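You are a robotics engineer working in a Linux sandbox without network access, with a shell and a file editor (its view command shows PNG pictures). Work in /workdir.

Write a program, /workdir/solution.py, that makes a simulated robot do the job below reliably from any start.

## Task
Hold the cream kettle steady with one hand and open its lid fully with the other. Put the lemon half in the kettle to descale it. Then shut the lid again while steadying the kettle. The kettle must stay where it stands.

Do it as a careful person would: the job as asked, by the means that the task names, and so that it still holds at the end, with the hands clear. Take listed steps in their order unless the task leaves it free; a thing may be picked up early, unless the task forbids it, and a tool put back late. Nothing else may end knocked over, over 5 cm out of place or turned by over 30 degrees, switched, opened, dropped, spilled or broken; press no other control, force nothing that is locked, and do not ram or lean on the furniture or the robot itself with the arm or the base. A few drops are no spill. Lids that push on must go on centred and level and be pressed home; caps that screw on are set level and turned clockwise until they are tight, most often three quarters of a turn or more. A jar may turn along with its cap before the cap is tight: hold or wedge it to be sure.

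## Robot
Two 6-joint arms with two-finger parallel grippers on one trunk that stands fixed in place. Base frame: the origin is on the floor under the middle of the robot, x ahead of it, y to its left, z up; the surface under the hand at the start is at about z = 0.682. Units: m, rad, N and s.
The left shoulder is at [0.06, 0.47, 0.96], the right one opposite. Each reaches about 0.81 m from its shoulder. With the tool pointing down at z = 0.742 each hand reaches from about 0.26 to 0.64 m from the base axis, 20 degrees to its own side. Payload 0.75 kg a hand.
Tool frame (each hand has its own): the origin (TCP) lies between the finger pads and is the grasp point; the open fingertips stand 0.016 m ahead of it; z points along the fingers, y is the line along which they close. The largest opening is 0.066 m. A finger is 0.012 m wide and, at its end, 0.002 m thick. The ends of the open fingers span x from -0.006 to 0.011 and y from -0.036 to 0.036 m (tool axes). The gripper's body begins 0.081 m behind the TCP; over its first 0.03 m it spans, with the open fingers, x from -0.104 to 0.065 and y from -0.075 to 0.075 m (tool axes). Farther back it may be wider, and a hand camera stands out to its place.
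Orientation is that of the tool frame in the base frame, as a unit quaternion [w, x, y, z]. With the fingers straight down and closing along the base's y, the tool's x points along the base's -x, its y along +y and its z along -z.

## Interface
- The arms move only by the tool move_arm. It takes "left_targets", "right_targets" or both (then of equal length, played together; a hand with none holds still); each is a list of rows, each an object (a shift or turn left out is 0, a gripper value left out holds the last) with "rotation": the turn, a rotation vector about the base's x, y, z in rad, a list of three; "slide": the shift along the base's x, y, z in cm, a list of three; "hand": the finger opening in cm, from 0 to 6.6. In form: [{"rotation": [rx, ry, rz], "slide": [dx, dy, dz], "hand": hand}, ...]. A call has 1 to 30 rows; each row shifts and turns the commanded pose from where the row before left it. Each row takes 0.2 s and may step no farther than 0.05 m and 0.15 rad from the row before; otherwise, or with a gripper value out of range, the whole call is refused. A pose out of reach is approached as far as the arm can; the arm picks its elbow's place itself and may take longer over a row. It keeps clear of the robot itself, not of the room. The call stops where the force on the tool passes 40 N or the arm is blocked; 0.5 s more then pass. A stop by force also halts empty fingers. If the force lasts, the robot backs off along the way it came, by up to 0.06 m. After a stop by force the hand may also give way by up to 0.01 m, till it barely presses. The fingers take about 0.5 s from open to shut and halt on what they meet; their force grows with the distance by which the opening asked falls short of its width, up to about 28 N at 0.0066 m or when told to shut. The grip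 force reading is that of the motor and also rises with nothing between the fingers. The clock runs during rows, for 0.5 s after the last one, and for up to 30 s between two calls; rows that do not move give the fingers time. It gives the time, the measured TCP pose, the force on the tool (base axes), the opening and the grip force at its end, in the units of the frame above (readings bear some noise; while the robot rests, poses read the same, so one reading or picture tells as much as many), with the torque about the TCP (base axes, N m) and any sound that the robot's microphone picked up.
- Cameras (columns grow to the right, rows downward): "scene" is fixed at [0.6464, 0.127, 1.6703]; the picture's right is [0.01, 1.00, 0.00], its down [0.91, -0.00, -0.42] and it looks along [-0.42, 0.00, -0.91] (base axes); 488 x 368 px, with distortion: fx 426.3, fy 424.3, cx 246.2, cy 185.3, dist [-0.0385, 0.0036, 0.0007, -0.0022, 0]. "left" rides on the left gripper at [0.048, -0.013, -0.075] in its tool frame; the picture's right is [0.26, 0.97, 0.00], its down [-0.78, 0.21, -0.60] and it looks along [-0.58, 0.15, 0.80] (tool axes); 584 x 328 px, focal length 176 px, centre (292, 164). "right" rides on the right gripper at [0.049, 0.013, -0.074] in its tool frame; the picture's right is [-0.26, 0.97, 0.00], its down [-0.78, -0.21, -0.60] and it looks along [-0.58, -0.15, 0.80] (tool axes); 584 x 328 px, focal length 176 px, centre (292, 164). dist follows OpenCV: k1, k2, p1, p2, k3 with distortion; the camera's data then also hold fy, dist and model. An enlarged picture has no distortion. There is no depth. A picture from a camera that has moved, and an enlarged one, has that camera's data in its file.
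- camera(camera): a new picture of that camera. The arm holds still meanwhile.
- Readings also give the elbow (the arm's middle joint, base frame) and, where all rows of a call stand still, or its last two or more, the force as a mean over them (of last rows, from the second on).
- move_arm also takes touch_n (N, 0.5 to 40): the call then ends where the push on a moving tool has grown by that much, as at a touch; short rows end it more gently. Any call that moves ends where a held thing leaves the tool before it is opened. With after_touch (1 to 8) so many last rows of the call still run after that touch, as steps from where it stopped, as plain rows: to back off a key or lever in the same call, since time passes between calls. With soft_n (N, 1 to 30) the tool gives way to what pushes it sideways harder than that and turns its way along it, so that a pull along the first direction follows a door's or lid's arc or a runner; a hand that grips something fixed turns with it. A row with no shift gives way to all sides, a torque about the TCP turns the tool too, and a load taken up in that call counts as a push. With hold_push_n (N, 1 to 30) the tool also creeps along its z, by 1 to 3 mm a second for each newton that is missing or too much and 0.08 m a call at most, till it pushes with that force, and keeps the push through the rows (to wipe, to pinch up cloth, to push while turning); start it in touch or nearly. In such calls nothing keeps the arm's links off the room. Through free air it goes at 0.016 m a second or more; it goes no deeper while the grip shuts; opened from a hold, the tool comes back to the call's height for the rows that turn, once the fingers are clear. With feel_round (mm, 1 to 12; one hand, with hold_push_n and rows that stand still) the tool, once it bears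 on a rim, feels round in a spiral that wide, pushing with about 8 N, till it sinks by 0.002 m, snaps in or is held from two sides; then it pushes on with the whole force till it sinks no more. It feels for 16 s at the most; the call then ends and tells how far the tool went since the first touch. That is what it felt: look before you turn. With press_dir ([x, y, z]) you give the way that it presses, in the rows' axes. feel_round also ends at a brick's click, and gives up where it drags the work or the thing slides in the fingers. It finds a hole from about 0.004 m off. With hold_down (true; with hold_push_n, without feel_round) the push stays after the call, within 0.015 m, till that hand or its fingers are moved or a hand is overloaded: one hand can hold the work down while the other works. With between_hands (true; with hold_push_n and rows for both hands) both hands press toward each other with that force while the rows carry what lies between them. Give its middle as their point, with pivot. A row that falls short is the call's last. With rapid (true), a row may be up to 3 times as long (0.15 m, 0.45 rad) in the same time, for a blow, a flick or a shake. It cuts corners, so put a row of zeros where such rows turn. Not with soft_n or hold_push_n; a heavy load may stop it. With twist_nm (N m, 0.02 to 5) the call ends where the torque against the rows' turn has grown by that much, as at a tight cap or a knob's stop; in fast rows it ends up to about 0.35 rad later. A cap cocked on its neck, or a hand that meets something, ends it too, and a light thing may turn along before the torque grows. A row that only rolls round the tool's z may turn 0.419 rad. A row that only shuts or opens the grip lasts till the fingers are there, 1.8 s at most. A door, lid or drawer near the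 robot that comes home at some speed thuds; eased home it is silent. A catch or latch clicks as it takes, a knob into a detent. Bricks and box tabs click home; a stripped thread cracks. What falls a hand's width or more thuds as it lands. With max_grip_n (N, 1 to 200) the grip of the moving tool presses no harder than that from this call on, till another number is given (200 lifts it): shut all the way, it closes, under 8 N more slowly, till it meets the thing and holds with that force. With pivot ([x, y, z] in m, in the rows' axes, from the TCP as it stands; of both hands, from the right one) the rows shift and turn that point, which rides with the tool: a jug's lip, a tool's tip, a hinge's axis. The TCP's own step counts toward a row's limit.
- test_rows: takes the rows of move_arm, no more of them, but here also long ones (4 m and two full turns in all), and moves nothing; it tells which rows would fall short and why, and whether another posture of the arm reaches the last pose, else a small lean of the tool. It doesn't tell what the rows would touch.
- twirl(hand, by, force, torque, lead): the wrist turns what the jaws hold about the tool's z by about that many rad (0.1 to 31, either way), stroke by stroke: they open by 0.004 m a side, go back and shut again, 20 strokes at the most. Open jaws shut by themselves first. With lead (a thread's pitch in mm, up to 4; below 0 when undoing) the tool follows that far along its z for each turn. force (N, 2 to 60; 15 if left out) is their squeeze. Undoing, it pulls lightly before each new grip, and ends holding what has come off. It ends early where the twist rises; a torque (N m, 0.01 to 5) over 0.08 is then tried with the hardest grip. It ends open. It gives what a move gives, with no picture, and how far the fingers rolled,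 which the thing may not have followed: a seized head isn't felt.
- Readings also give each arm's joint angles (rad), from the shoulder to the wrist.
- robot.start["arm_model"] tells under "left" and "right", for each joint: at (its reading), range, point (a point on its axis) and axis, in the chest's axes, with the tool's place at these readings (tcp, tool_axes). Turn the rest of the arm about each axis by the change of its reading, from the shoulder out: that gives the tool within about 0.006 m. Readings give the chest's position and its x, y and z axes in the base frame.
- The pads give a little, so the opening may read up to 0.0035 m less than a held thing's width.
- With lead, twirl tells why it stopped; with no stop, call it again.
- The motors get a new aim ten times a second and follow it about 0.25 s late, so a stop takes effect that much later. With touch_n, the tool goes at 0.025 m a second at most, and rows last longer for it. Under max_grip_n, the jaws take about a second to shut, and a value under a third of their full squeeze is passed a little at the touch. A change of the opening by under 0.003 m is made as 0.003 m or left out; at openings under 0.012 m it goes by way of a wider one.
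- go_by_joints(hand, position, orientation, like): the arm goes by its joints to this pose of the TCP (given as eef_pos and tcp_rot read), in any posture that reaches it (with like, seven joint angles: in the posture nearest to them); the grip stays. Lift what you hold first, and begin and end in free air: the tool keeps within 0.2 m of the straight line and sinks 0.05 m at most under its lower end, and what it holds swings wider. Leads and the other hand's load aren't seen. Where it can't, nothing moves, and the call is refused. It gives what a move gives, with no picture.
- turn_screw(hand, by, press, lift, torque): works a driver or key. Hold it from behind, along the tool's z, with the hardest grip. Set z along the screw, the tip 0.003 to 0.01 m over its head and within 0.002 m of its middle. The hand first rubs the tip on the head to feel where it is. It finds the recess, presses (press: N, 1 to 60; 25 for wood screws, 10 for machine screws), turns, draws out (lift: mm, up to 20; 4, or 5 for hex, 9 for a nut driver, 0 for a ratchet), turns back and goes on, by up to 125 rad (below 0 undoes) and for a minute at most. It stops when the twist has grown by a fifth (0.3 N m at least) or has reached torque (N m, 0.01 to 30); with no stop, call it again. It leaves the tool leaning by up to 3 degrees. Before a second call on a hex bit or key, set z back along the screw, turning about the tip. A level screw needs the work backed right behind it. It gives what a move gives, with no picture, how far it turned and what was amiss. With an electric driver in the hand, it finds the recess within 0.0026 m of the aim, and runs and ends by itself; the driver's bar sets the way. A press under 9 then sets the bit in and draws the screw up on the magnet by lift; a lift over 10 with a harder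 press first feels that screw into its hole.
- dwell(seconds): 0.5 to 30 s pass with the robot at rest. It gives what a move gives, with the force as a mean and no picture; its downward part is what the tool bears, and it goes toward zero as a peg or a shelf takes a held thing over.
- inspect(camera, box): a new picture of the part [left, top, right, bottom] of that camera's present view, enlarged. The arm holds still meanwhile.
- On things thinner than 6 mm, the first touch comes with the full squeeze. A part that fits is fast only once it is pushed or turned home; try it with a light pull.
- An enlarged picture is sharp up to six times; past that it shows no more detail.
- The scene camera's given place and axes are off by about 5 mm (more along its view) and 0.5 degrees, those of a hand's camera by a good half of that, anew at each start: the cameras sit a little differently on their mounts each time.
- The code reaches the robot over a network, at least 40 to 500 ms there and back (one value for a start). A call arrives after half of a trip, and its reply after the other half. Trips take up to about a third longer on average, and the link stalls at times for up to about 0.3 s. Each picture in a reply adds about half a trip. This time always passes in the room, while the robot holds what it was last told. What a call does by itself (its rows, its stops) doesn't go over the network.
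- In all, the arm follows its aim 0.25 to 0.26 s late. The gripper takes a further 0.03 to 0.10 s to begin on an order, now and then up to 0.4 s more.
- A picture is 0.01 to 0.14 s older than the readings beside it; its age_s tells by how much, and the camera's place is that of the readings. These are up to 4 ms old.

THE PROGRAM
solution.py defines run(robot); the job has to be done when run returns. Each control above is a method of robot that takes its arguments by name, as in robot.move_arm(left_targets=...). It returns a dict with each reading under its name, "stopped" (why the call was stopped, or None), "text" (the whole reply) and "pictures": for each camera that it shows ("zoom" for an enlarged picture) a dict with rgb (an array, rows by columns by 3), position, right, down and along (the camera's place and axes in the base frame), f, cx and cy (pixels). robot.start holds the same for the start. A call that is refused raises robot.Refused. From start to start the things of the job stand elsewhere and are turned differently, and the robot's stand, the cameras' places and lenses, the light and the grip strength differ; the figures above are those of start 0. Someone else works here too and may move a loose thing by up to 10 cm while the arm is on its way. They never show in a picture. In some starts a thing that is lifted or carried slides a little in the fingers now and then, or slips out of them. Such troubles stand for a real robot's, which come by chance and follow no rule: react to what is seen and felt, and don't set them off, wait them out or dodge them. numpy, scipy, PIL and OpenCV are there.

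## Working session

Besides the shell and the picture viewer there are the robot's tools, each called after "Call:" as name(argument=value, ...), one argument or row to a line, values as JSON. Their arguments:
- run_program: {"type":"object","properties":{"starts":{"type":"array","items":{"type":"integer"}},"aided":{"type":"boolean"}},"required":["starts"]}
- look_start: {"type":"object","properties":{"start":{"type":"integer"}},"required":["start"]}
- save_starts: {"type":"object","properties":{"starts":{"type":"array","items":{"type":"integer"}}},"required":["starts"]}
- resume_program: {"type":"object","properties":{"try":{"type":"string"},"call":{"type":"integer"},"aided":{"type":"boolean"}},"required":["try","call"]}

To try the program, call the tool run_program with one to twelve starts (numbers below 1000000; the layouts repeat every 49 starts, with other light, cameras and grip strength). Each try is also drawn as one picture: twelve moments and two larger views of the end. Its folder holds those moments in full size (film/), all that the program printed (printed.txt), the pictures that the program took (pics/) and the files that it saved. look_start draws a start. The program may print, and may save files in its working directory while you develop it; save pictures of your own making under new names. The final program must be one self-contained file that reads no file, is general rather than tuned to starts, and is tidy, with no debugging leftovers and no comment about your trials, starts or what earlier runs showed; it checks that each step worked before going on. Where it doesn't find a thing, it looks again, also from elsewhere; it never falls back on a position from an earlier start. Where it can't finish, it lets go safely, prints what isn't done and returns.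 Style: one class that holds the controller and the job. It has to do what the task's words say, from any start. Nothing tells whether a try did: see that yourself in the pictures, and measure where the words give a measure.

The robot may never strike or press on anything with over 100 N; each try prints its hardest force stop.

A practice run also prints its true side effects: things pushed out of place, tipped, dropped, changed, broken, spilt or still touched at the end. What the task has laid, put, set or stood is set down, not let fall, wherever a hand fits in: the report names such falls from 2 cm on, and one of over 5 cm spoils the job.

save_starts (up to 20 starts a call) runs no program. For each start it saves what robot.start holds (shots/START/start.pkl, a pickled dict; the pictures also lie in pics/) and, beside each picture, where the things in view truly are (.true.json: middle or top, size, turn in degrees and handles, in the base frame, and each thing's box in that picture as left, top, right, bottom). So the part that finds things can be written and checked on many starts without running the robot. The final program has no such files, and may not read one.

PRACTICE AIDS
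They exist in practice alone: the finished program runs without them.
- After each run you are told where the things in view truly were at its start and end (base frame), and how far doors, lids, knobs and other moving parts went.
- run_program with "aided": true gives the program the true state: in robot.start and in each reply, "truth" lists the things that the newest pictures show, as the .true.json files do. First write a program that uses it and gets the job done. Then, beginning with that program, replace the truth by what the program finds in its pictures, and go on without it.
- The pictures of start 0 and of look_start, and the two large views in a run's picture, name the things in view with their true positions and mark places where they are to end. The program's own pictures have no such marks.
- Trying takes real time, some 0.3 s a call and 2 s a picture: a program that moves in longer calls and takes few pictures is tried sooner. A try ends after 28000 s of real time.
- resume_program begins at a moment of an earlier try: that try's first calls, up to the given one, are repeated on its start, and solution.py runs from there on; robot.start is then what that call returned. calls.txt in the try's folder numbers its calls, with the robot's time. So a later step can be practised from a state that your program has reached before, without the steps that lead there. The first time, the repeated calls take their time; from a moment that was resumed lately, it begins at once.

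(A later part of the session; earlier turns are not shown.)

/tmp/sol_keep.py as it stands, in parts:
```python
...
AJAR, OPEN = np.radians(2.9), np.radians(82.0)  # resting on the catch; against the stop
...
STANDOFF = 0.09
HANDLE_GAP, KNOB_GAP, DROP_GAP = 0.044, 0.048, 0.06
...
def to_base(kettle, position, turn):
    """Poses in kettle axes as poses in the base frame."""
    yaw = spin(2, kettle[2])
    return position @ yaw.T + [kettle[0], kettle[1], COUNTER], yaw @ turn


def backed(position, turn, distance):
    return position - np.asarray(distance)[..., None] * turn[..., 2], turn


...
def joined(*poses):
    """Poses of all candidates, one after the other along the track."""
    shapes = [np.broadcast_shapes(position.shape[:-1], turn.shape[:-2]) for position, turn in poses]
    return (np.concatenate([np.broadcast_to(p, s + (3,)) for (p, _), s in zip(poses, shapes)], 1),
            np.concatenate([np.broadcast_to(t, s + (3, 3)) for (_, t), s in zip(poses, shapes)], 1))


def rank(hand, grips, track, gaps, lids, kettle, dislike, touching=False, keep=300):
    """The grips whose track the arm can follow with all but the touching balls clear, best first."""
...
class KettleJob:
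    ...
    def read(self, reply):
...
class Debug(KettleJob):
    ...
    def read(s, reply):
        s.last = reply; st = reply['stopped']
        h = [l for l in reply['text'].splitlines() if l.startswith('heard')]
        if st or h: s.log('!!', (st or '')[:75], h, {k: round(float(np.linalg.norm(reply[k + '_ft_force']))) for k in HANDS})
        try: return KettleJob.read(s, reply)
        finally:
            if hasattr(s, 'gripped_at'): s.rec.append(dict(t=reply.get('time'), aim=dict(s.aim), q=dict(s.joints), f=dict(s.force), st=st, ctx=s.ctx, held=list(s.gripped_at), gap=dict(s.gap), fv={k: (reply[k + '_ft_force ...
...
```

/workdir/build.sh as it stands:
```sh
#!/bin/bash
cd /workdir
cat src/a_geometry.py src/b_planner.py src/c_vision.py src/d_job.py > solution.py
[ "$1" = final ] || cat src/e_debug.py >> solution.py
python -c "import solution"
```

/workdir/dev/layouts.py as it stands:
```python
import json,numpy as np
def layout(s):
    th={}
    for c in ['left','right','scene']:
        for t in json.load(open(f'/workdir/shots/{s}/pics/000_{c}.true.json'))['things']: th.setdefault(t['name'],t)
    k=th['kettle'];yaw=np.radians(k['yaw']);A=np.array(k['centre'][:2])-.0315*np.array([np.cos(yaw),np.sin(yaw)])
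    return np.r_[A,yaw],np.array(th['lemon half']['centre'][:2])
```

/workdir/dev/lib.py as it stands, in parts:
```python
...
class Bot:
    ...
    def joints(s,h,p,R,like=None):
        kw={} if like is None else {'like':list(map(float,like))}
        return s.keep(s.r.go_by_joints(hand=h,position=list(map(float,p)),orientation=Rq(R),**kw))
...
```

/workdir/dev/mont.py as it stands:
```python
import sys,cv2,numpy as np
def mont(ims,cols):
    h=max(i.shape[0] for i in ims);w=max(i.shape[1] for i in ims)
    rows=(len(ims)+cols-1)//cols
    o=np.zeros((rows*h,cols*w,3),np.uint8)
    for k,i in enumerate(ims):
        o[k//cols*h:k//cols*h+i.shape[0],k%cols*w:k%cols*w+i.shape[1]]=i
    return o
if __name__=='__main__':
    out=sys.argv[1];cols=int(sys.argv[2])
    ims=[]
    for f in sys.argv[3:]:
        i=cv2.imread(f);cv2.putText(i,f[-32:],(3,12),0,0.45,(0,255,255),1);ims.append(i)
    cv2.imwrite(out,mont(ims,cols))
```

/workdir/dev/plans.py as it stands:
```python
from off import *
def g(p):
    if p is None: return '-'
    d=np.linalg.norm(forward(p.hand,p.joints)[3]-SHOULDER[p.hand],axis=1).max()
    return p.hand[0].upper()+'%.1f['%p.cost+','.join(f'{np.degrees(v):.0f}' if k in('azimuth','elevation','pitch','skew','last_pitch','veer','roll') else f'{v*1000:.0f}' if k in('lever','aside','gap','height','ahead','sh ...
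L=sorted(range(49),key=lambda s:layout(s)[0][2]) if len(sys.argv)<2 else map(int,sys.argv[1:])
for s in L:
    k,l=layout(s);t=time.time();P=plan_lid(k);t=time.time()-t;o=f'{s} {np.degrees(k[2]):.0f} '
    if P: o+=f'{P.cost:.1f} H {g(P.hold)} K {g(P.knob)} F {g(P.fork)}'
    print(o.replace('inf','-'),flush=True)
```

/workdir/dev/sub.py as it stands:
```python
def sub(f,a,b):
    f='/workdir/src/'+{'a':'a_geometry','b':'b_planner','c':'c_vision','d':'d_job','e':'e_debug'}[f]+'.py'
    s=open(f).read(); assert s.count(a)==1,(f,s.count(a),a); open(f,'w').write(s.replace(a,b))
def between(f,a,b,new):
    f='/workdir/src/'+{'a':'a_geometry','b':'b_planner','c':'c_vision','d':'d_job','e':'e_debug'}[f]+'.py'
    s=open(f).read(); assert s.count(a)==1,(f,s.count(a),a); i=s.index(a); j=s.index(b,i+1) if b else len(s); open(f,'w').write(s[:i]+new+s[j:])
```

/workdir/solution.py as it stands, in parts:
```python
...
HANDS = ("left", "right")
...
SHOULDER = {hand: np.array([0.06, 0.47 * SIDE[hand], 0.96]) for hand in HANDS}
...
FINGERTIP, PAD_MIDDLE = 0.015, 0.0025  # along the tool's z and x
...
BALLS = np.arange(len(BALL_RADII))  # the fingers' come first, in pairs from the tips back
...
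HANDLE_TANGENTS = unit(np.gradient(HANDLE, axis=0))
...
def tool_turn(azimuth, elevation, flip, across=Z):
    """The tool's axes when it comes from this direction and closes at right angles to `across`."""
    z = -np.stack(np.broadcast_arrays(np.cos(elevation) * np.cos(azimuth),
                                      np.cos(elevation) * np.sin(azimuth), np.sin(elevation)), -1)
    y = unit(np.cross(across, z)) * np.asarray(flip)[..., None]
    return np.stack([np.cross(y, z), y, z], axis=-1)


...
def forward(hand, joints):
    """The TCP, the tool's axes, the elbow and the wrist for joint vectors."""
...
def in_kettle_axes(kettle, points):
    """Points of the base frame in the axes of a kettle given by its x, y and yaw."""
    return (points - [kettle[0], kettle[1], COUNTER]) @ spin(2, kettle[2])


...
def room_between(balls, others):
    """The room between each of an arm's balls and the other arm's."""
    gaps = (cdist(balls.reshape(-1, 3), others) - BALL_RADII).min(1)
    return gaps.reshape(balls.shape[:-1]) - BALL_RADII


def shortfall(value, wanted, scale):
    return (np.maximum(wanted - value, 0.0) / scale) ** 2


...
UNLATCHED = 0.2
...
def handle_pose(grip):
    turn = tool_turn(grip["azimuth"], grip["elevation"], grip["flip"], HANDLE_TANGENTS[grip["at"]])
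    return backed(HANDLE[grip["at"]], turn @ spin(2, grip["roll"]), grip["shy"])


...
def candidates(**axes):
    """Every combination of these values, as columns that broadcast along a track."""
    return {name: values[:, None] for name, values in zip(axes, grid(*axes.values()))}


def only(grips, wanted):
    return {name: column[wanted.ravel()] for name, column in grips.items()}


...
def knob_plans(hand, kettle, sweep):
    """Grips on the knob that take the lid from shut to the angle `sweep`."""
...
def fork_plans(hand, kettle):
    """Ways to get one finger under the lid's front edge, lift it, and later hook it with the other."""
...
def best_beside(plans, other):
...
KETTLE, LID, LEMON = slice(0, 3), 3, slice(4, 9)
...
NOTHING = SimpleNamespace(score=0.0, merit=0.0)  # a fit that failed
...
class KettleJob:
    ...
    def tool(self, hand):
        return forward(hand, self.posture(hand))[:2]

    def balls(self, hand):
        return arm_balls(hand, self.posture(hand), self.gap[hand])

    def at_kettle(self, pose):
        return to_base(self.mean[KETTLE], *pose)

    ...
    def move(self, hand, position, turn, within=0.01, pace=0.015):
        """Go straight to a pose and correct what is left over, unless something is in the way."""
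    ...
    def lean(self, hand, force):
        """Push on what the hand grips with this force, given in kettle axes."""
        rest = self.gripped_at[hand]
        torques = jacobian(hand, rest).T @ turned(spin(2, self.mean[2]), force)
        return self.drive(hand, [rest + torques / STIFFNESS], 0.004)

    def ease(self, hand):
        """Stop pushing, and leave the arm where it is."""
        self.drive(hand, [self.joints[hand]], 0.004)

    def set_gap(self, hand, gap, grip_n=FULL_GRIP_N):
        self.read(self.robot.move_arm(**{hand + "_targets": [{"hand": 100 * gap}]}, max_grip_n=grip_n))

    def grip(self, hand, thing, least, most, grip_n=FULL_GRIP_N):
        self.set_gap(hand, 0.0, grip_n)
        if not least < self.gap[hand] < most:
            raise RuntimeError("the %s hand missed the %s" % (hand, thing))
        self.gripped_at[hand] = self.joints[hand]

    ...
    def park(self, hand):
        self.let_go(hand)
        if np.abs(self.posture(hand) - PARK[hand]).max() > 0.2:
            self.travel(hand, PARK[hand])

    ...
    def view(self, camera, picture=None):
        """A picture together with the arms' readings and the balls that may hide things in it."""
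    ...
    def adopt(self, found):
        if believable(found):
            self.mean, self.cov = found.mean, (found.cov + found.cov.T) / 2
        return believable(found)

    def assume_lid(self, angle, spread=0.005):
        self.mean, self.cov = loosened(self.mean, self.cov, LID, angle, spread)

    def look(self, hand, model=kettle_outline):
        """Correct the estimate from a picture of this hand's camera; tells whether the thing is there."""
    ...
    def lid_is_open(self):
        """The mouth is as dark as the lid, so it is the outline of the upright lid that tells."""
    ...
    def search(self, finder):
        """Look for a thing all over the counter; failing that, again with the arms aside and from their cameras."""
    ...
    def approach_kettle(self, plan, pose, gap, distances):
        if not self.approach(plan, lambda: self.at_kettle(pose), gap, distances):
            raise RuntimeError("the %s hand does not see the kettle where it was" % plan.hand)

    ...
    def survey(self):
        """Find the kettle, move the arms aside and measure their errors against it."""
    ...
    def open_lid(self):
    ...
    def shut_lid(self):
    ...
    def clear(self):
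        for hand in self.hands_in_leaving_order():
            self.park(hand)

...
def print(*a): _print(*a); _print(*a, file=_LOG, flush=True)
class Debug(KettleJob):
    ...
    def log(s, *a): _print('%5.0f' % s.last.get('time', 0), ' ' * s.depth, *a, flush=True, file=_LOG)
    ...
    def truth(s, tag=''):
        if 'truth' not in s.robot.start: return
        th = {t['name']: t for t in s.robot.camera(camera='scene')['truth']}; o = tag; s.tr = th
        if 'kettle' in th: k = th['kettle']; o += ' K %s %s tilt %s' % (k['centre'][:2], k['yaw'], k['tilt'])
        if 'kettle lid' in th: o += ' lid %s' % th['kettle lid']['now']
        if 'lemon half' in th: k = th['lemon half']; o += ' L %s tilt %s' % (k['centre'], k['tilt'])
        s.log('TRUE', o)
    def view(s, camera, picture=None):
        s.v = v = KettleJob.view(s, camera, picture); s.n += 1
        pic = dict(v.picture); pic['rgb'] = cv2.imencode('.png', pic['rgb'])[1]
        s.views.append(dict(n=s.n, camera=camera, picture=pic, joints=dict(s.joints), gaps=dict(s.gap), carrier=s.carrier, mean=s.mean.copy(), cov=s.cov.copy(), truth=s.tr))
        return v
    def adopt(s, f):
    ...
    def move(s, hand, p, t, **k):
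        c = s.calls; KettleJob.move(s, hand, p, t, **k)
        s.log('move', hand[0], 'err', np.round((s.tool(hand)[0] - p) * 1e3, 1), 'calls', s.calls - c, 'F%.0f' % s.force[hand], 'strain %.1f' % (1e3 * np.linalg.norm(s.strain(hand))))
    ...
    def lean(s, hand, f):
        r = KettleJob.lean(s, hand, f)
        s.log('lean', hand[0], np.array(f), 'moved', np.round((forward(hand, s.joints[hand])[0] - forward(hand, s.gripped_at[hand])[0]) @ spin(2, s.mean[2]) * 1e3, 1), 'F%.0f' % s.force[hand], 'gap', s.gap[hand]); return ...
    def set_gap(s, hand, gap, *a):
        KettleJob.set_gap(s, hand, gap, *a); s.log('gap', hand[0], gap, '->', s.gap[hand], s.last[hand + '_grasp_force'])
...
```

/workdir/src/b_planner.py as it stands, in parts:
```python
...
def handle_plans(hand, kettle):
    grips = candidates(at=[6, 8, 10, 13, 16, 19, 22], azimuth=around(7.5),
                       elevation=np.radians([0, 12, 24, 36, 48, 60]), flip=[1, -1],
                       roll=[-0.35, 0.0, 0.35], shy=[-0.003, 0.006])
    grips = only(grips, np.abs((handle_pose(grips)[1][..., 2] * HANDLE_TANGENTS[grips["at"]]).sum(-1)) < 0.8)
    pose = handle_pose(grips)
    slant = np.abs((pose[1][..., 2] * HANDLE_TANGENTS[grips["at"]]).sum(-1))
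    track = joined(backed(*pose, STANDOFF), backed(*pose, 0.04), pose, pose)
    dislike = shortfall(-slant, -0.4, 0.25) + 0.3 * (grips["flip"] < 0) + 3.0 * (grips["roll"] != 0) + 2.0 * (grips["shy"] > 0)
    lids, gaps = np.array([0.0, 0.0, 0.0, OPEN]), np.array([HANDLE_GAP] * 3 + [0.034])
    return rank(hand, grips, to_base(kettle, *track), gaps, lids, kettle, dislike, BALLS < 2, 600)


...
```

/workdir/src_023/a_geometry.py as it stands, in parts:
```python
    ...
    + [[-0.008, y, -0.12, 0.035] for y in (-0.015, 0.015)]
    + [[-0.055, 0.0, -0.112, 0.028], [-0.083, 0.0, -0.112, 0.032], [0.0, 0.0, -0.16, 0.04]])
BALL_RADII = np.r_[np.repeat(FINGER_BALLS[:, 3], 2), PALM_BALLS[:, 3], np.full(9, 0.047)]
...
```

```bash
cd /workdir && python - <<'E'
import sys; sys.path.insert(0,'dev')
from sub import *
sub('a','''    + [[-0.055, 0.0, -0.112, 0.028], [-0.083, 0.0, -0.112, 0.032], [0.0, 0.0, -0.16, 0.04]])''',
'''    + [[x, y, z, 0.017] for x, z in ((-0.091, -0.104), (-0.075, -0.118)) for y in (-0.0105, 0.0105)]
    + [[-0.055, 0.0, -0.115, 0.025], [0.0, 0.0, -0.16, 0.04]])''')
sub('b','''    track = joined(backed(*pose, STANDOFF), backed(*pose, 0.04), pose, pose)
''','''    lids = np.r_[0.0, 0.0, np.linspace(0.0, OPEN, 6)]
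    track = backed(*pose, np.r_[STANDOFF, 0.04, np.zeros(6)])
''')
sub('b','''    lids, gaps = np.array([0.0, 0.0, 0.0, OPEN]), np.array([HANDLE_GAP] * 3 + [0.034])
    return rank(hand, grips, to_base(kettle, *track), gaps, lids''','''    gaps = np.where(lids > 0.0, 0.034, HANDLE_GAP)
    return rank(hand, grips, to_base(kettle, *joined(track)), gaps, lids''')
E
./build.sh && cd dev && python plans.py 2 25 44 20 14 35 33 11 1 39 13 32 3 8 45 46 17 47 48 36 2>&1 | cut -c1-150
```

```text
2 -18 
25 -13 30.8 H L9.9[10,98,12,1,0,6]568 K R6.0[264,22,0,1]557 F R10.9[38,42,30,0,60,55,0,50,-1]569
44 -10 9.0 H R6.3[8,262,0,1,0,6]543 K L2.7[108,17,1,1]537 F -
20 -5 18.8 H L2.4[8,90,24,-1,0,-3]517 K R3.7[264,22,0,1]548 F R8.6[38,34,15,0,60,55,0,58,-1]563
14 -4 2.9 H R2.0[19,262,12,1,0,-3]514 K L0.9[96,22,1,1]526 F -
35 -4 
33 -2 12.5 H R5.4[8,262,0,1,0,6]534 K L0.1[156,46,0,1]497 F L3.0[38,-12,42,-15,-0,55,-18,50,1]525
11 1 10.4 H L1.6[8,82,36,-1,0,-3]516 K R0.5[264,30,0,1]519 F R4.2[38,24,30,0,30,55,0,58,1]537
1 3 11.3 H L2.3[8,90,24,-1,0,-3]510 K R0.7[264,30,0,1]526 F R4.3[38,24,30,0,30,55,0,58,1]534
39 5 12.3 H L1.2[6,75,12,1,0,-3]475 K R1.4[264,30,0,1]540 F R5.7[38,24,15,15,60,55,0,58,1]540
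13 7 10.3 H L2.1[8,82,36,-1,0,-3]530 K R0.2[204,38,0,1]503 F R3.9[38,12,42,15,30,55,0,50,-1]529
32 15 14.9 H L1.3[6,75,12,1,0,-3]489 K R1.6[204,38,0,1]543 F R8.0[38,24,30,0,30,55,0,58,1]555
3 16 22.5 H L2.5[8,90,24,-1,0,-3]520 K R3.9[240,30,0,1]562 F R12.1[46,34,15,15,60,55,0,50,-1]576
8 22 9.6 H L0.9[8,45,48,1,0,-3]490 K R0.3[192,38,0,1]520 F R4.4[38,0,30,15,30,55,0,58,1]534
45 22 10.2 H L1.2[6,75,12,1,0,-3]473 K R0.1[192,46,0,1]518 F R4.9[46,12,42,15,30,55,0,50,1]538
46 25 7.5 H L1.1[16,53,36,1,0,-3]494 K R0.0[204,65,0,1]509 F R2.4[38,0,42,15,0,55,18,50,-1]508
17 -29 8.7 H R2.9[19,262,12,1,0,-3]531 K L0.0[168,78,0,1]508 F L1.8[38,12,42,-0,-0,55,-18,50,1]479
47 -39 9.2 H R2.5[6,285,12,1,0,-3]533 K L0.0[180,78,0,1]506 F L2.7[38,-24,42,-0,-0,55,-18,50,1]460
48 139 10.1 H R9.8[8,90,12,1,0,6]567 K L0.2[0,78,0.2,-1]522 F -
36 152 5.2 H R4.7[6,75,12,1,0,-3]553 K L0.1[276,38,1,-1]517 F -
```

```bash
cd /workdir && cat > dev/t_hold.py <<'E'
from off import *
import solution as S
def g(p):
    d=np.linalg.norm(forward(p.hand,p.joints)[3]-SHOULDER[p.hand],axis=1).max()
    return p.hand[0].upper()+'%.1f['%p.cost+','.join(f'{np.degrees(v):.0f}' if k in('azimuth','elevation','pitch','skew','last_pitch','veer','roll') else f'{v*1000:.0f}' if k in('lever','aside','gap','height','ahead','shy') else f'{v:g}' for k,v in p.grip.items() if k!='sweep')+']%.0f'%(d*1000)
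def fine(hand,kettle):
    grips = candidates(at=[4,5,6,7, 8,9, 10,11,12, 13,15], azimuth=np.radians(np.r_[80:135:3,225:280:3]),
                       elevation=np.radians([-6,0,6, 12,18, 24,30, 36, 48]), flip=[1, -1],
                       roll=[-0.5,-0.25, 0.0, 0.25,.5], shy=[0.006,0.011])
    grips = only(grips, np.abs((handle_pose(grips)[1][..., 2] * HANDLE_TANGENTS[grips["at"]]).sum(-1)) < 0.8)
    pose = handle_pose(grips)
    slant = np.abs((pose[1][..., 2] * HANDLE_TANGENTS[grips["at"]]).sum(-1))
    lids = np.r_[0.0, 0.0, np.linspace(0.0, OPEN, 6)]
    track = backed(*pose, np.r_[STANDOFF, 0.04, np.zeros(6)])
    dislike = shortfall(-slant, -0.4, 0.25) + 0.3 * (grips["flip"] < 0) + 10.0 * abs(grips["roll"]) + 300 * (grips["shy"])
    gaps = np.where(lids > 0.0, 0.034, HANDLE_GAP)
    return rank(hand, grips, to_base(kettle, *joined(track)), gaps, lids, kettle, dislike, BALLS < 2, 600)
if __name__=='__main__':
  for s in (2,35,25):
    k,l=layout(s); print(s,k)
    for h in HANDS:
        P=fine(h,k); print('  hold',len(P),[g(p) for p in P[:4]])
        P=knob_plans(h,k,UNLATCHED); print('  knob',len(P),[g(p) for p in P[:2]])
        P=fork_plans(h,k); print('  fork',len(P),[g(p) for p in P[:2]])
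E
cd dev && python t_hold.py
```

```text
2 [ 0.544  0.095 -0.314]
  hold 0 []
  knob 262 ['L0.0[168,55,0,1]507', 'L0.0[156,55,0,1]506']
  fork 300 ['L3.7[46,-0,42,-15,-0,55,-18,50,1]539', 'L3.8[46,-0,42,-15,-0,55,-18,50,-1]538']
  hold 0 []
  knob 52 ['R6.4[264,22,0,1]563', 'R6.5[264,22,0,1]563']
  fork 110 ['R11.8[38,50,15,0,60,55,0,50,-1]556', 'R11.8[38,50,15,0,60,55,0,50,-1]556']
35 [ 0.545  0.111 -0.07 ]
  hold 15 ['L13.7[10,107,12,-1,0,11]572', 'L14.0[9,107,12,-1,-14,11]567', 'L16.0[9,104,18,-1,-14,11]577', 'L18.5[9,104,12,-1,-14,11]576']
  knob 289 ['L0.0[156,55,0,1]499', 'L0.0[168,55,0,1]506']
  fork 300 ['L2.8[38,-0,42,-15,-0,55,-18,50,1]532', 'L3.1[46,-0,42,-15,-0,55,-18,50,1]532']
  hold 0 []
  knob 27 ['R8.4[252,22,0,1]576', 'R8.4[252,22,0,1]576']
  fork 18 ['R14.8[38,34,15,0,60,55,0,58,-1]582', 'R14.8[38,34,15,0,60,55,0,58,1]580']
25 [ 0.48   0.138 -0.227]
  hold 600 ['L6.9[10,104,12,-1,0,6]546', 'L7.1[10,104,12,-1,0,11]544', 'L7.3[10,107,12,-1,0,11]534', 'L7.5[10,101,12,-1,0,6]556']
  knob 300 ['L0.0[168,65,0,1]470', 'L0.0[156,65,0,1]467']
  fork 300 ['L1.8[38,12,42,-0,-0,55,-18,50,1]515', 'L2.0[38,-0,42,-0,-0,55,-18,50,1]488']
  hold 0 []
  knob 53 ['R6.0[264,22,0,1]557', 'R6.0[264,22,0,1]557']
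  fork 149 ['R10.9[38,42,30,0,60,55,0,50,-1]569', 'R11.0[38,50,15,0,60,55,0,50,-1]553']
```

```bash
cd /workdir && python - <<'E'
import cv2,numpy as np,sys
sys.path.insert(0,'dev')
from mont import mont
ims=[]
for f in ['024_start25/pics/032_right','024_start25/pics/034_right','024_start25/pics/018_left','024_start25/pics/053_right']:
    i=cv2.imread('runs/%s.png'%f)
    i=(255*(i/255.)**.9).astype(np.uint8)
    i=cv2.resize(i[0:260,110:470],None,fx=2.2,fy=2.2,interpolation=cv2.INTER_CUBIC); cv2.putText(i,f,(3,14),0,0.5,(0,255,255),1); ims.append(i)
cv2.imwrite('/tmp/a.png',mont(ims,2))
E
```

```text
(no output)
```

View /tmp/a.png

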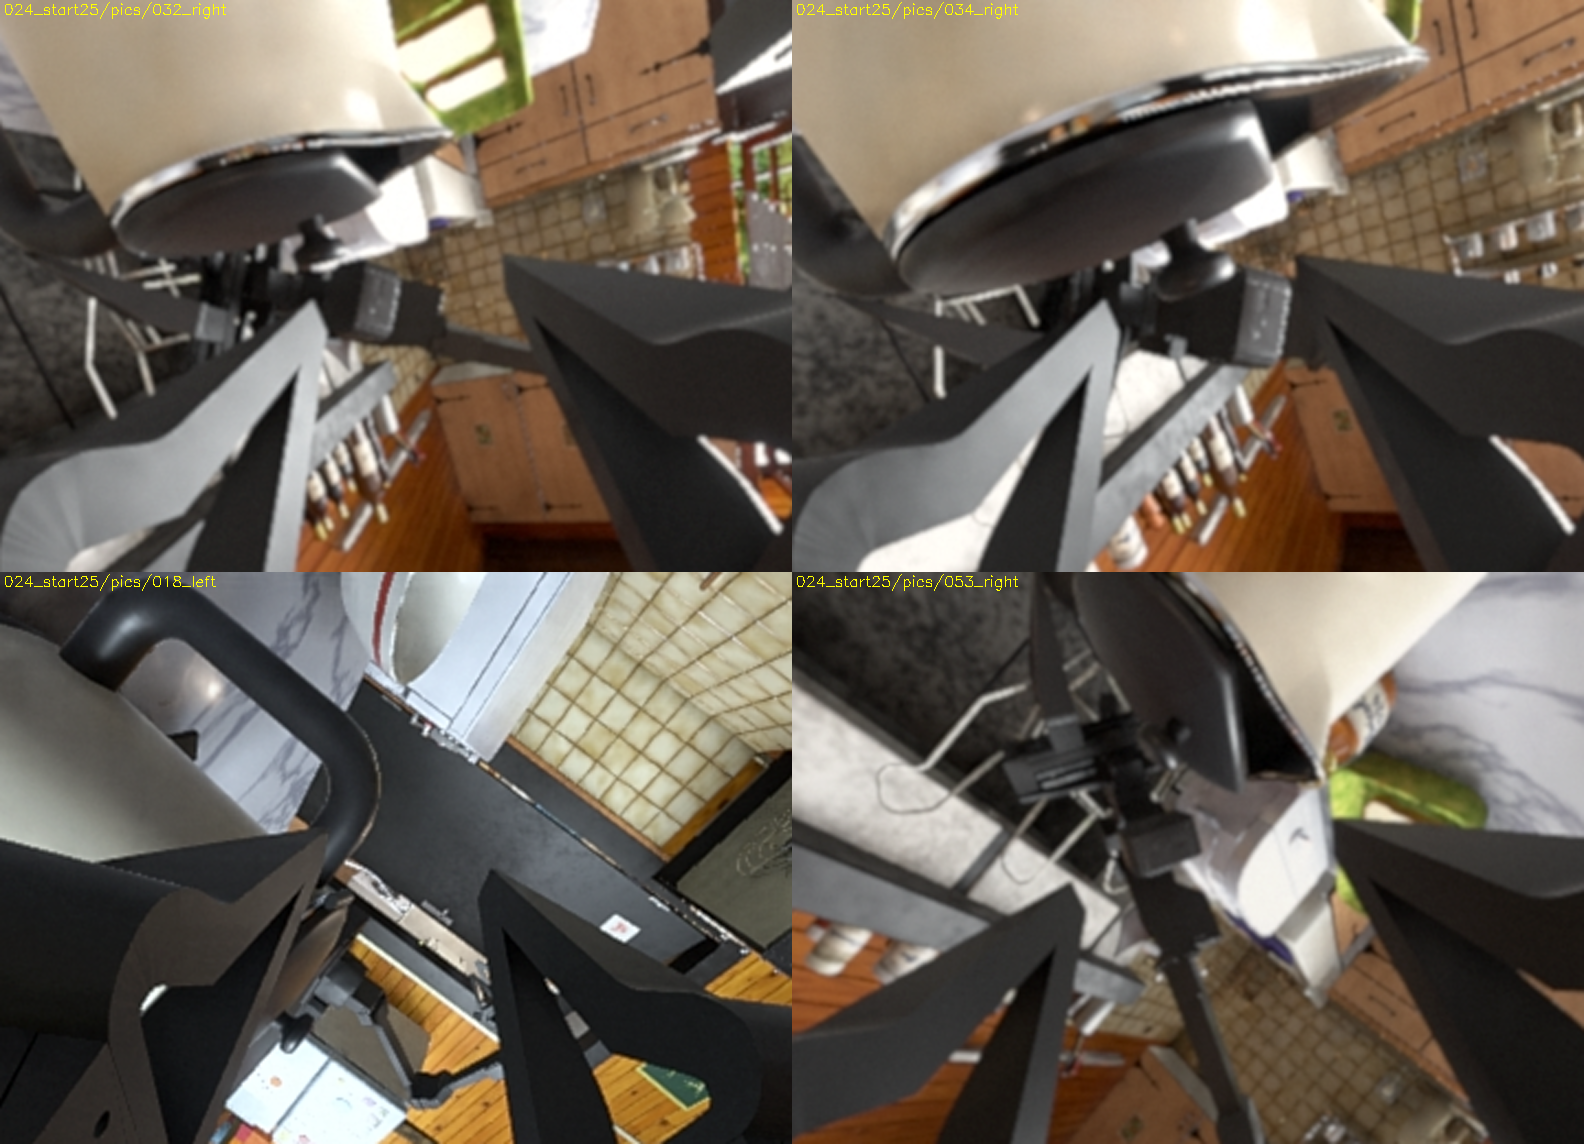

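```bash
cd /workdir && cat > dev/x_spout.py <<'E'

def spout_pose(grip):
    turn = tool_turn(grip["azimuth"], grip["elevation"], grip["flip"], X)
    return backed(np.stack(np.broadcast_arrays(grip["x"], 0.0, 0.188), -1) - PAD_MIDDLE * turn[..., 0], turn, grip["shy"])

def spout_plans(hand, kettle):
    grips = candidates(azimuth=np.radians(np.r_[90:130:6, 234:271:6]), elevation=np.radians([-6, 0, 6, 12]), flip=[1, -1], x=[-0.0735], shy=[0.008])
    pose = spout_pose(grips)
    track = backed(*pose, np.r_[STANDOFF, 0.04, 0.0])
    return rank(hand, grips, to_base(kettle, *joined(track)), 0.036, 0.0, kettle, (grips["elevation"] / 0.15) ** 2, BALLS < 10)

class Exp(Debug):
    def find_kettle(s):
        s.search(search_kettle); s.lid_is_open(); s.assume_lid(0.0)
    def run(s):
        s.survey()
        P = spout_plans("right", s.mean[KETTLE]); p = P[0]; h = "right"
        s.log([(round(q.cost, 1), list(np.round(list(q.grip.values()), 2))) for q in P[:6]])
        s.approach_kettle(p, spout_pose(p.grip), 0.04, (0.035, 0.015))
        for x, shy in ((-0.0735, 0.008), (-0.077, 0.008), (-0.081, 0.008), (-0.085, 0.008), (-0.0735, 0.014), (-0.0735, 0.02), (-0.071, 0.008)):
            s.look(h)
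            s.move(h, *s.at_kettle(spout_pose(dict(p.grip, x=x, shy=shy))), within=0.0015)
            s.truth('before')
            s.set_gap(h, 0.0); s.gripped_at[h] = s.joints[h]
            s.log('PINCH', x, shy, 'gap', s.gap[h], 'tcp', np.round(in_kettle_axes(s.mean, s.tool(h)[0]) * 1e3, 1)); s.truth()
            s.view(h)
            if s.gap[h] > 0.004 and shy == 0.008 and x == -0.0735:
                for f in ([0, 0, -6.], [0, 0, -12.], [0, 0, -18.], [0, 0, -3.]):
                    s.lean(h, f); s.truth()
            s.gripped_at.pop(h); s.ease(h); s.set_gap(h, 0.04)
            s.move(h, *s.at_kettle(spout_pose(dict(p.grip, x=x, shy=0.025))))
        s.park(h)
def run(robot):
    d = Exp(robot); d.run()
E
./build.sh && cat dev/x_spout.py >> solution.py && cd dev && python - <<'E'
from off import *
for s in (2,35,25,20,3):
    P=spout_plans('right',layout(s)[0]); print(s,[(round(q.cost, 1), list(np.round(np.degrees([q.grip['azimuth'],q.grip['elevation']]))),q.grip['flip'],np.round(q.joints[-1],2)) for q in P[:3]])
E
```

```text
Traceback (most recent call last):
  File "<stdin>", line 3, in <module>
NameError: name 'spout_plans' is not defined. Did you mean: 'shift_plans'?
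```

```bash
cd /workdir && head -20 dev/off.py; cd dev && python - <<'E'
from off import *
exec(open('x_spout.py').read().split('class Exp')[0])
for s in (2,35,25,20,3):
    P=spout_plans('right',layout(s)[0]); print(s,[(round(q.cost, 1), np.round(np.degrees([q.grip['azimuth'],q.grip['elevation']])).tolist(),int(q.grip['flip']),np.round(q.joints[-1],2).tolist()) for q in P[:3]])
E
```

```text
import sys,pickle,json,time;sys.path.insert(0,'/workdir/dev')
from layouts import layout
from mont import mont
exec(''.join(open(f'/workdir/src/{n}.py').read() for n in('a_geometry','b_planner','c_vision')))
np.set_printoptions(precision=3,suppress=True,linewidth=200)
def jn(st,h):
    q=np.delete(np.array(st[h+'_joint angles']),2);q[[0,3,5]]*=-SIDE[h];return q
def mkview(cam,pic,st):
    J={h:jn(st,h) for h in HANDS};G={h:st[h+'_finger_gap'] for h in HANDS}
    def obstacles(state):
        b=[arm_balls(h,J[h]+state[SLACK[h]],G[h])[:18 if h==cam else None] for h in HANDS]
        return np.vstack(b),np.concatenate([BALL_RADII[:len(x)] for x in b])
    return SimpleNamespace(camera=cam,picture=pic,joints=J.get(cam),gap=G.get(cam),obstacles=obstacles)
def draw(state,view,models,txt='',scale=1):
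    im=(255*(view.picture['rgb'][:,:,::-1]/255.)**.7).astype(np.uint8).copy()
    if scale!=1: im=cv2.resize(im,None,fx=scale,fy=scale,interpolation=cv2.INTER_CUBIC)
    for m in models:
        o,sp,n=visible_outline(state,view,m)
        for u,k in zip(sp*scale,n):
            cv2.circle(im,(int(u[0]*16-8),int(u[1]*16-8)),12,(0,0,255),-1,shift=4)
2 [(np.float64(1.0), [252.0, 0.0], -1, [0.97, 1.01, 1.28, 0.04, -0.72, -1.6]), (np.float64(1.1), [246.0, 0.0], 1, [1.0, 1.01, 1.27, 0.24, -0.73, 1.39]), (np.float64(1.2), [252.0, 0.0], 1, [0.96, 1.01, 1.28, 0.02, -0.72, 1.55])]
35 [(np.float64(0.9), [240.0, 0.0], -1, [0.96, 1.0, 1.3, -0.03, -0.73, -1.55]), (np.float64(0.9), [240.0, 0.0], 1, [0.95, 1.0, 1.3, -0.05, -0.73, 1.6]), (np.float64(1.0), [234.0, 0.0], 1, [0.99, 1.01, 1.3, 0.17, -0.74, 1.44])]
25 [(np.float64(0.9), [252.0, 0.0], -1, [1.08, 1.0, 1.3, 0.07, -0.74, -1.63]), (np.float64(1.0), [246.0, 0.0], 1, [1.11, 1.01, 1.29, 0.28, -0.75, 1.36]), (np.float64(1.0), [252.0, 0.0], 1, [1.07, 1.0, 1.31, 0.06, -0.74, 1.53])]
20 [(np.float64(0.5), [246.0, 0.0], 1, [1.12, 0.95, 1.43, 0.08, -0.81, 1.51]), (np.float64(0.5), [252.0, 0.0], -1, [1.09, 0.95, 1.43, -0.11, -0.81, -1.49]), (np.float64(0.7), [252.0, 0.0], 1, [1.08, 0.95, 1.43, -0.12, -0.81, 1.66])]
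3 [(np.float64(0.3), [234.0, 0.0], -1, [0.86, 0.9, 1.55, -0.46, -0.93, -1.28]), (np.float64(0.3), [234.0, 0.0], 1, [0.85, 0.9, 1.54, -0.47, -0.93, 1.87]), (np.float64(0.4), [234.0, 0.0], -1, [0.86, 0.9, 1.55, 2.68, 0.93, 1.86])]
```

Call:
run_program(
  starts=[2,35],
  aided=true,
)

```text
start 2: the program ran to its end; ended at 100 s after 88 calls; force stops 0; side effects: none; picture: runs/026_start2/film.png
truly, at the start (base frame, m): kettle middle [0.574, 0.085, 0.78], turned -18.0 degrees; kettle lid middle [0.547, 0.094, 0.881], turned to -0.0 degrees (shut 0.0, open 82.0); lemon half middle [0.385, -0.252, 0.695], turned 158.0 degrees; lid middle [0.52, 0.265, 0.777], turned -81.0 degrees
truly, at the end (base frame, m): kettle middle [0.577, 0.088, 0.78], turned -24.0 degrees; kettle lid middle [0.552, 0.1, 0.881], turned to -0.0 degrees (shut 0.0, open 82.0); lemon half middle [0.385, -0.252, 0.695], turned 158.0 degrees; lid middle [0.52, 0.265, 0.777], turned -81.0 degrees; slice of bread middle [0.449, 0.46, 0.694]; bread tray middle [0.45, 0.53, 0.704], turned -90.0 degrees; toaster browning dial middle [0.573, 0.49, 0.751], turned to 90.0 degrees (shut 0.0, open 180.0)
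truly, parts that move: kettle lid turns from 0 (shut) to 82 (open) degrees: -0 at the start, -0 to -0 on the way, -0 at the end; toaster browning dial turns from 0 (shut) to 180 (open) degrees: 90 at the start, 90 to 90 on the way, 90 at the end; kettle switch turns from 0 (shut) to 14 (open) degrees: -0 at the start, -0 to -0 on the way, 0 at the end; toaster lever slides from 0 (shut) to 60 (open) mm: -0 at the start, -0 to -0 on the way, -0 at the end; match box lid turns from 0 (shut) to 88 (open) degrees: -0 at the start, -0 to -0 on the way, -0 at the end

start 35: the program ran to its end; ended at 95 s after 91 calls; force stops 0; side effects: none; picture: runs/026_start35/film.png
truly, at the start (base frame, m): kettle middle [0.576, 0.109, 0.78], turned -4.0 degrees; kettle lid middle [0.548, 0.111, 0.881], turned to -0.0 degrees (shut 0.0, open 82.0); lemon half middle [0.401, -0.022, 0.695], turned -48.0 degrees; lid middle [0.52, 0.315, 0.777], turned -81.0 degrees; apricot jam jar middle [0.52, 0.315, 0.731], turned -81.0 degrees; lid middle [0.63, 0.36, 0.777], turned -76.0 degrees
truly, at the end (base frame, m): kettle middle [0.581, 0.12, 0.78], turned -19.0 degrees; kettle lid middle [0.555, 0.13, 0.881], turned to -0.0 degrees (shut 0.0, open 82.0); lemon half middle [0.401, -0.022, 0.695], turned -48.0 degrees; lid middle [0.52, 0.315, 0.777], turned -81.0 degrees; slice of bread middle [0.449, 0.51, 0.694]; bread tray middle [0.45, 0.58, 0.704], turned -90.0 degrees
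truly, parts that move: kettle lid turns from 0 (shut) to 82 (open) degrees: -0 at the start, -0 to -0 on the way, -0 at the end; toaster browning dial turns from 0 (shut) to 180 (open) degrees: 90 at the start, 90 to 90 on the way, 90 at the end; igniter button slides from 0 (shut) to 4 (open) mm: -0 at the start, -0 to -0 on the way, -0 at the end; kettle switch turns from 0 (shut) to 14 (open) degrees: -0 at the start, -0 to -0 on the way, 0 at the end; match box lid turns from 0 (shut) to 88 (open) degrees: -0 at the start, -0 to -0 on the way, -0 at the end
```

```bash
cd /workdir && for s in 2 35; do echo == $s; grep -E "PINCH|TRUE|lean|move|plan" runs/026_start$s/log.txt | sed 's/ L \[.*//' | cut -c1-130; done
```

```text
== 2
   10  plan right 0.8 {'azimuth': 252.0, 'elevation': 0.0, 'flip': -1.0, 'x': -0.073, 'shy': 0.008}
   21  !! refused [ 0.705  0.209  1.855  0.021 -0.199 -1.021] [ 1.004  0.601  1.791  0.078 -1.022 -1.612] it found no way there; n
   28  move r err [ 0.9 -0.8 -0.1] calls 1 F19 strain 0.6
   30  move r err [ 0.5 -0.3 -0.5] calls 1 F20 strain 0.9
   32  move r err [-0.1 -0.4  0.3] calls 1 F22 strain 0.5
   32  TRUE before K [0.574, 0.085] -18.0 tilt 0 lid -0.0
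   34  PINCH -0.0735 0.008 gap 0.0 tcp [-87.4  -2.1 195.3]
   34  TRUE  K [0.575, 0.085] -19.0 tilt 0 lid -0.0
   38  move r err [ 0.7 -0.   0.8] calls 1 F23 strain 1.3
   40  move r err [-1.1  0.4 -0.3] calls 1 F21 strain 0.9
   40  TRUE before K [0.575, 0.085] -19.0 tilt 0 lid -0.0
   42  PINCH -0.077 0.008 gap 0.0 tcp [-87.9  -3.3 191.9]
   42  TRUE  K [0.575, 0.084] -19.0 tilt 0 lid -0.0
   46  move r err [0.4 0.4 1.3] calls 1 F23 strain 0.4
   49  move r err [-0.6  0.6  0.4] calls 1 F21 strain 0.0
   49  TRUE before K [0.575, 0.084] -19.0 tilt 0 lid -0.0
   50  PINCH -0.081 0.008 gap 0.0 tcp [-88.1  -4.4 190.8]
   50  TRUE  K [0.575, 0.084] -19.0 tilt 0 lid -0.0
   55  move r err [ 0.6 -0.3  0.9] calls 1 F24 strain 0.2
   57  move r err [0.1 0.7 0.4] calls 1 F20 strain 0.3
   57  TRUE before K [0.575, 0.084] -19.0 tilt 0 lid -0.0
   59  PINCH -0.085 0.008 gap 0.0 tcp [-89.7  -5.9 187.4]
   59  TRUE  K [0.575, 0.084] -19.0 tilt 0 lid -0.0
   63  move r err [-1.5  1.1 -0.1] calls 1 F23 strain 1.0
   68  move r err [ 0.2 -0.7 -0.1] calls 3 F23 strain 0.0
   68  TRUE before K [0.575, 0.084] -19.0 tilt 0 lid -0.0
   69  PINCH -0.0735 0.014 gap 0.0 tcp [-83.4 -11.4 196.9]
   69  TRUE  K [0.576, 0.085] -20.0 tilt 0 lid -0.0
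   74  move r err [-0.3 -0.2 -1.7] calls 1 F6 strain 0.2
   75  move r err [ 0.7 -0.6  0.4] calls 1 F20 strain 1.8
   75  TRUE before K [0.576, 0.086] -22.0 tilt 0 lid -0.0
   77  PINCH -0.0735 0.02 gap 0.0 tcp [-81.4 -17.8 187.7]
   77  TRUE  K [0.576, 0.086] -22.0 tilt 0 lid -0.0
   81  move r err [-0.8  0.7 -0.2] calls 1 F23 strain 0.3
   84  move r err [ 0.5 -0.5 -1. ] calls 1 F21 strain 0.4
   84  TRUE before K [0.576, 0.086] -22.0 tilt 0 lid -0.0
   85  PINCH -0.071 0.008 gap 0.0 tcp [-82.5  -3.1 188.3]
   85  TRUE  K [0.577, 0.088] -23.0 tilt 0 lid -0.0
   90  move r err [0.8 0.1 0.1] calls 1 F23 strain 0.5
   94  move r err [-0.4  0.1  0.8] calls 1 F17 strain 1.9
== 35
   10  plan right 1.0 {'azimuth': 240.0, 'elevation': 0.0, 'flip': 1.0, 'x': -0.073, 'shy': 0.008}
   24  move r err [-0.   0.6 -0.2] calls 1 F19 strain 0.0
   26  move r err [ 1.2 -0.1  1.4] calls 1 F20 strain 1.4
   27  move r err [-5.4  2.6 -2.2] calls 1 F26 strain 4.9
   27  TRUE before K [0.577, 0.112] -8.0 tilt 0 lid -0.0
   29  PINCH -0.0735 0.008 gap 0.0 tcp [-84.9  -3.2 181.8]
   29  TRUE  K [0.58, 0.112] -9.0 tilt 0 lid -0.0
   34  move r err [ 2.2 -0.6 -0.3] calls 1 F22 strain 1.1
   39  move r err [ 0.1 -0.7 -2.8] calls 4 F21 strain 2.5
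   39  TRUE before K [0.58, 0.113] -10.0 tilt 0 lid -0.0
   40  PINCH -0.077 0.008 gap 0.0 tcp [-78.1  -9.4 185.8]
   40  TRUE  K [0.58, 0.114] -11.0 tilt 0 lid -0.0
   44  move r err [-0.3  1.2 -0.4] calls 1 F22 strain 0.9
   47  move r err [-0.9  0.4 -0.6] calls 2 F24 strain 1.2
   47  TRUE before K [0.58, 0.114] -11.0 tilt 0 lid -0.0
   48  PINCH -0.081 0.008 gap 0.0 tcp [-82.9  -8.3 188.8]
   48  TRUE  K [0.58, 0.114] -11.0 tilt 0 lid -0.0
   52  move r err [ 1.5 -0.6  1. ] calls 1 F22 strain 1.4
   55  move r err [-0.3  0.6 -0. ] calls 1 F21 strain 0.0
   55  TRUE before K [0.58, 0.114] -11.0 tilt 0 lid -0.0
   56  PINCH -0.085 0.008 gap 0.0 tcp [-86.8  -7.1 188.3]
   56  TRUE  K [0.58, 0.114] -12.0 tilt 0 lid -0.0
   61  move r err [-0.4  0.7 -0.6] calls 1 F23 strain 0.7
   63  move r err [-4.7  3.2 -0.6] calls 1 F24 strain 4.8
   63  TRUE before K [0.581, 0.115] -13.0 tilt 0 lid -0.0
   64  PINCH -0.0735 0.014 gap 0.0 tcp [-76.8 -13.8 183.1]
   64  TRUE  K [0.581, 0.116] -15.0 tilt 0 lid -0.0
   69  move r err [ 0.6 -0.4  1. ] calls 1 F23 strain 0.8
   73  move r err [-1.4  1.7  2.1] calls 4 F22 strain 1.3
   73  TRUE before K [0.581, 0.116] -15.0 tilt 0 lid -0.0
   75  PINCH -0.0735 0.02 gap 0.0 tcp [-83.4 -16.6 189.8]
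   75  TRUE  K [0.581, 0.116] -15.0 tilt 0 lid -0.0
   78  move r err [ 0.   1.2 -1.7] calls 1 F24 strain 1.8
   80  move r err [-3.8  3.  -1.3] calls 1 F26 strain 4.8
   80  TRUE before K [0.581, 0.12] -19.0 tilt 0 lid -0.0
   81  PINCH -0.071 0.008 gap 0.0 tcp [-71.5  -8.3 183.9]
   81  TRUE  K [0.581, 0.12] -19.0 tilt 0 lid -0.0
   86  move r err [0.5 0.6 0.1] calls 1 F24 strain 0.9
   89  move r err [-1.9  1.9 -1.6] calls 1 F19 strain 1.9
```

```bash
cd /workdir && cat > dev/x_spout.py <<'E'

def spout_pose(grip):
    turn = tool_turn(grip["azimuth"], grip["elevation"], grip["flip"], X)
    return backed(np.stack(np.broadcast_arrays(grip["x"], 0.0, 0.179), -1) - PAD_MIDDLE * turn[..., 0], turn, grip["shy"])

def spout_plans(hand, kettle):
    grips = candidates(azimuth=np.radians([96, 102, 108, 252, 258, 264]), elevation=np.radians([0]), flip=[1, -1], x=[-0.077], shy=[0.008])
    pose = spout_pose(grips)
    track = backed(*pose, np.r_[STANDOFF, 0.04, 0.0])
    return rank(hand, grips, to_base(kettle, *joined(track)), 0.046, 0.0, kettle, (grips["elevation"] / 0.15) ** 2, BALLS < 10)

class Exp(Debug):
    def find_kettle(s):
        s.search(search_kettle); s.lid_is_open(); s.assume_lid(0.0); k = s.mean[KETTLE]
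        pitch = np.radians(46 if k[2] % (2 * np.pi) < 6.01 else 54 if k[0] > 0.52 else 38)
        best = (np.inf,)
        K = knob_plans("left", k, UNLATCHED)
        import sys
        old = rank.__defaults__; rank.__defaults__ = (False, 5000)
        F = [p for p in fork_plans("left", k) if abs(p.grip["pitch"] - pitch) < 0.01][:400]; rank.__defaults__ = old
        for p in spout_plans("right", k):
            b = p.balls[-1].copy(); b[:14] = b[-1]
            kp, c1 = best_beside(K, b); fp, c2 = best_beside(F, b)
            if p.cost + c1 + c2 < best[0]: best = (p.cost + c1 + c2, p, kp, fp)
        s.plan = SimpleNamespace(hold=best[1], knob=best[2], fork=best[3])
        s.log('cost', best[0], 'room', room_between(best[3].balls, best[1].balls[-1]).min(1) * 1e3, room_between(best[2].balls, best[1].balls[-1]).min(1) * 1e3)
    def hold_kettle(s):
        p = s.plan.hold; h = p.hand
        if h in s.gripped_at: return
        s.approach_kettle(p, spout_pose(p.grip), 0.048, (0.035, 0.012, 0.0)); s.truth('before')
        s.set_gap(h, 0.0, 8.0); s.gripped_at[h] = s.joints[h]
        s.log('PINCH gap', s.gap[h], 'tcp', np.round(in_kettle_axes(s.mean, s.tool(h)[0]) * 1e3, 1)); s.truth()
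        s.steady(0.0); s.view(h); s.adopt(NOTHING)
    def steady(s, pull):
        s.lean(s.plan.hold.hand, [0.0, 0.0, -4.0 - 0.9 * pull])
        s.log('tcp', np.round(in_kettle_axes(s.mean, s.tool(s.plan.hold.hand)[0]) * 1e3, 1))
    def run(s):
        s.survey(); s.open_lid(); s.shut_lid(); s.clear()
def run(robot):
    d = Exp(robot); d.run()
E
./build.sh && cat dev/x_spout.py >> solution.py && cd dev && python - <<'E'
from off import *
exec(open('x_spout.py').read().split('class Exp')[0])
for s in (2,35,25):
    k=layout(s)[0]; K = knob_plans("left", k, UNLATCHED); rank.__defaults__ = (False, 5000); FF=fork_plans('left',k); rank.__defaults__ = (False, 300)
    for pitch in np.radians([38,46,54]):
        F = [p for p in FF if abs(p.grip["pitch"] - pitch) < 0.01][:400]
        best=(np.inf,)
        for p in spout_plans("right", k):
            b = p.balls[-1].copy(); b[:14] = b[-1]
            kp, c1 = best_beside(K, b); fp, c2 = best_beside(F, b)
            if p.cost + c1 + c2 < best[0]: best = (p.cost + c1 + c2, p, kp, fp)
        print(s,round(best[0],1),[[round(float(v),2) for v in q.grip.values()] for q in best[1:]], len(best)>1 and (room_between(best[3].balls, best[1].balls[-1]).min(1) * 1e3)[:5].round())
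E
```

```text
2 6.1 [[4.4, 0.0, -1.0, -0.08, 0.01], [2.72, 0.96, 0.0, 1.0, 0.2], [0.66, -0.59, 0.26, -0.26, -1.05, 0.06, -0.0, 0.05, -1.0]] [59. -5. -6. -2. 13.]
2 5.5 [[4.4, 0.0, -1.0, -0.08, 0.01], [2.72, 0.96, 0.0, 1.0, 0.2], [0.8, -0.59, 0.26, -0.26, -1.05, 0.06, -0.0, 0.05, 1.0]] [61.  1. -3.  2. 19.]
2 6.4 [[4.4, 0.0, -1.0, -0.08, 0.01], [2.72, 0.96, 0.0, 1.0, 0.2], [0.94, -0.59, 0.26, -0.26, -1.05, 0.06, -0.0, 0.05, 1.0]] [64.  5.  3.  8. 25.]
35 6.2 [[4.4, 0.0, -1.0, -0.08, 0.01], [2.51, 0.96, 0.0, 1.0, 0.2], [0.66, -0.21, 0.73, -0.0, -0.0, 0.06, -0.02, 0.05, -1.0]] [52. -4. -8. -7. 11.]
35 6.3 [[4.4, 0.0, -1.0, -0.08, 0.01], [2.51, 0.96, 0.0, 1.0, 0.2], [0.8, -0.21, 0.73, -0.0, -0.0, 0.06, -0.02, 0.05, -1.0]] [56. -1. -4. -1. 17.]
35 7.2 [[4.4, 0.0, -1.0, -0.08, 0.01], [2.51, 0.96, 0.0, 1.0, 0.2], [0.94, -0.21, 0.94, -0.26, -0.52, 0.06, -0.0, 0.04, -1.0]] [61.  3.  1.  6. 25.]
25 5.6 [[4.4, 0.0, 1.0, -0.08, 0.01], [2.72, 1.13, 0.0, 1.0, 0.2], [0.66, -0.59, 0.73, -0.26, -0.52, 0.06, -0.0, 0.04, -1.0]] [61. -4. -5. -3. 14.]
25 5.5 [[4.5, 0.0, -1.0, -0.08, 0.01], [2.51, 1.13, 0.0, 1.0, 0.2], [0.8, -0.0, 0.73, -0.0, -0.0, 0.06, -0.02, 0.05, -1.0]] [50. -3. -6. -3. 13.]
25 6.6 [[4.4, 0.0, 1.0, -0.08, 0.01], [2.72, 1.13, 0.0, 1.0, 0.2], [0.94, -0.59, 0.73, -0.26, -0.52, 0.06, -0.0, 0.04, -1.0]] [65.  2.  2.  8. 24.]
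```

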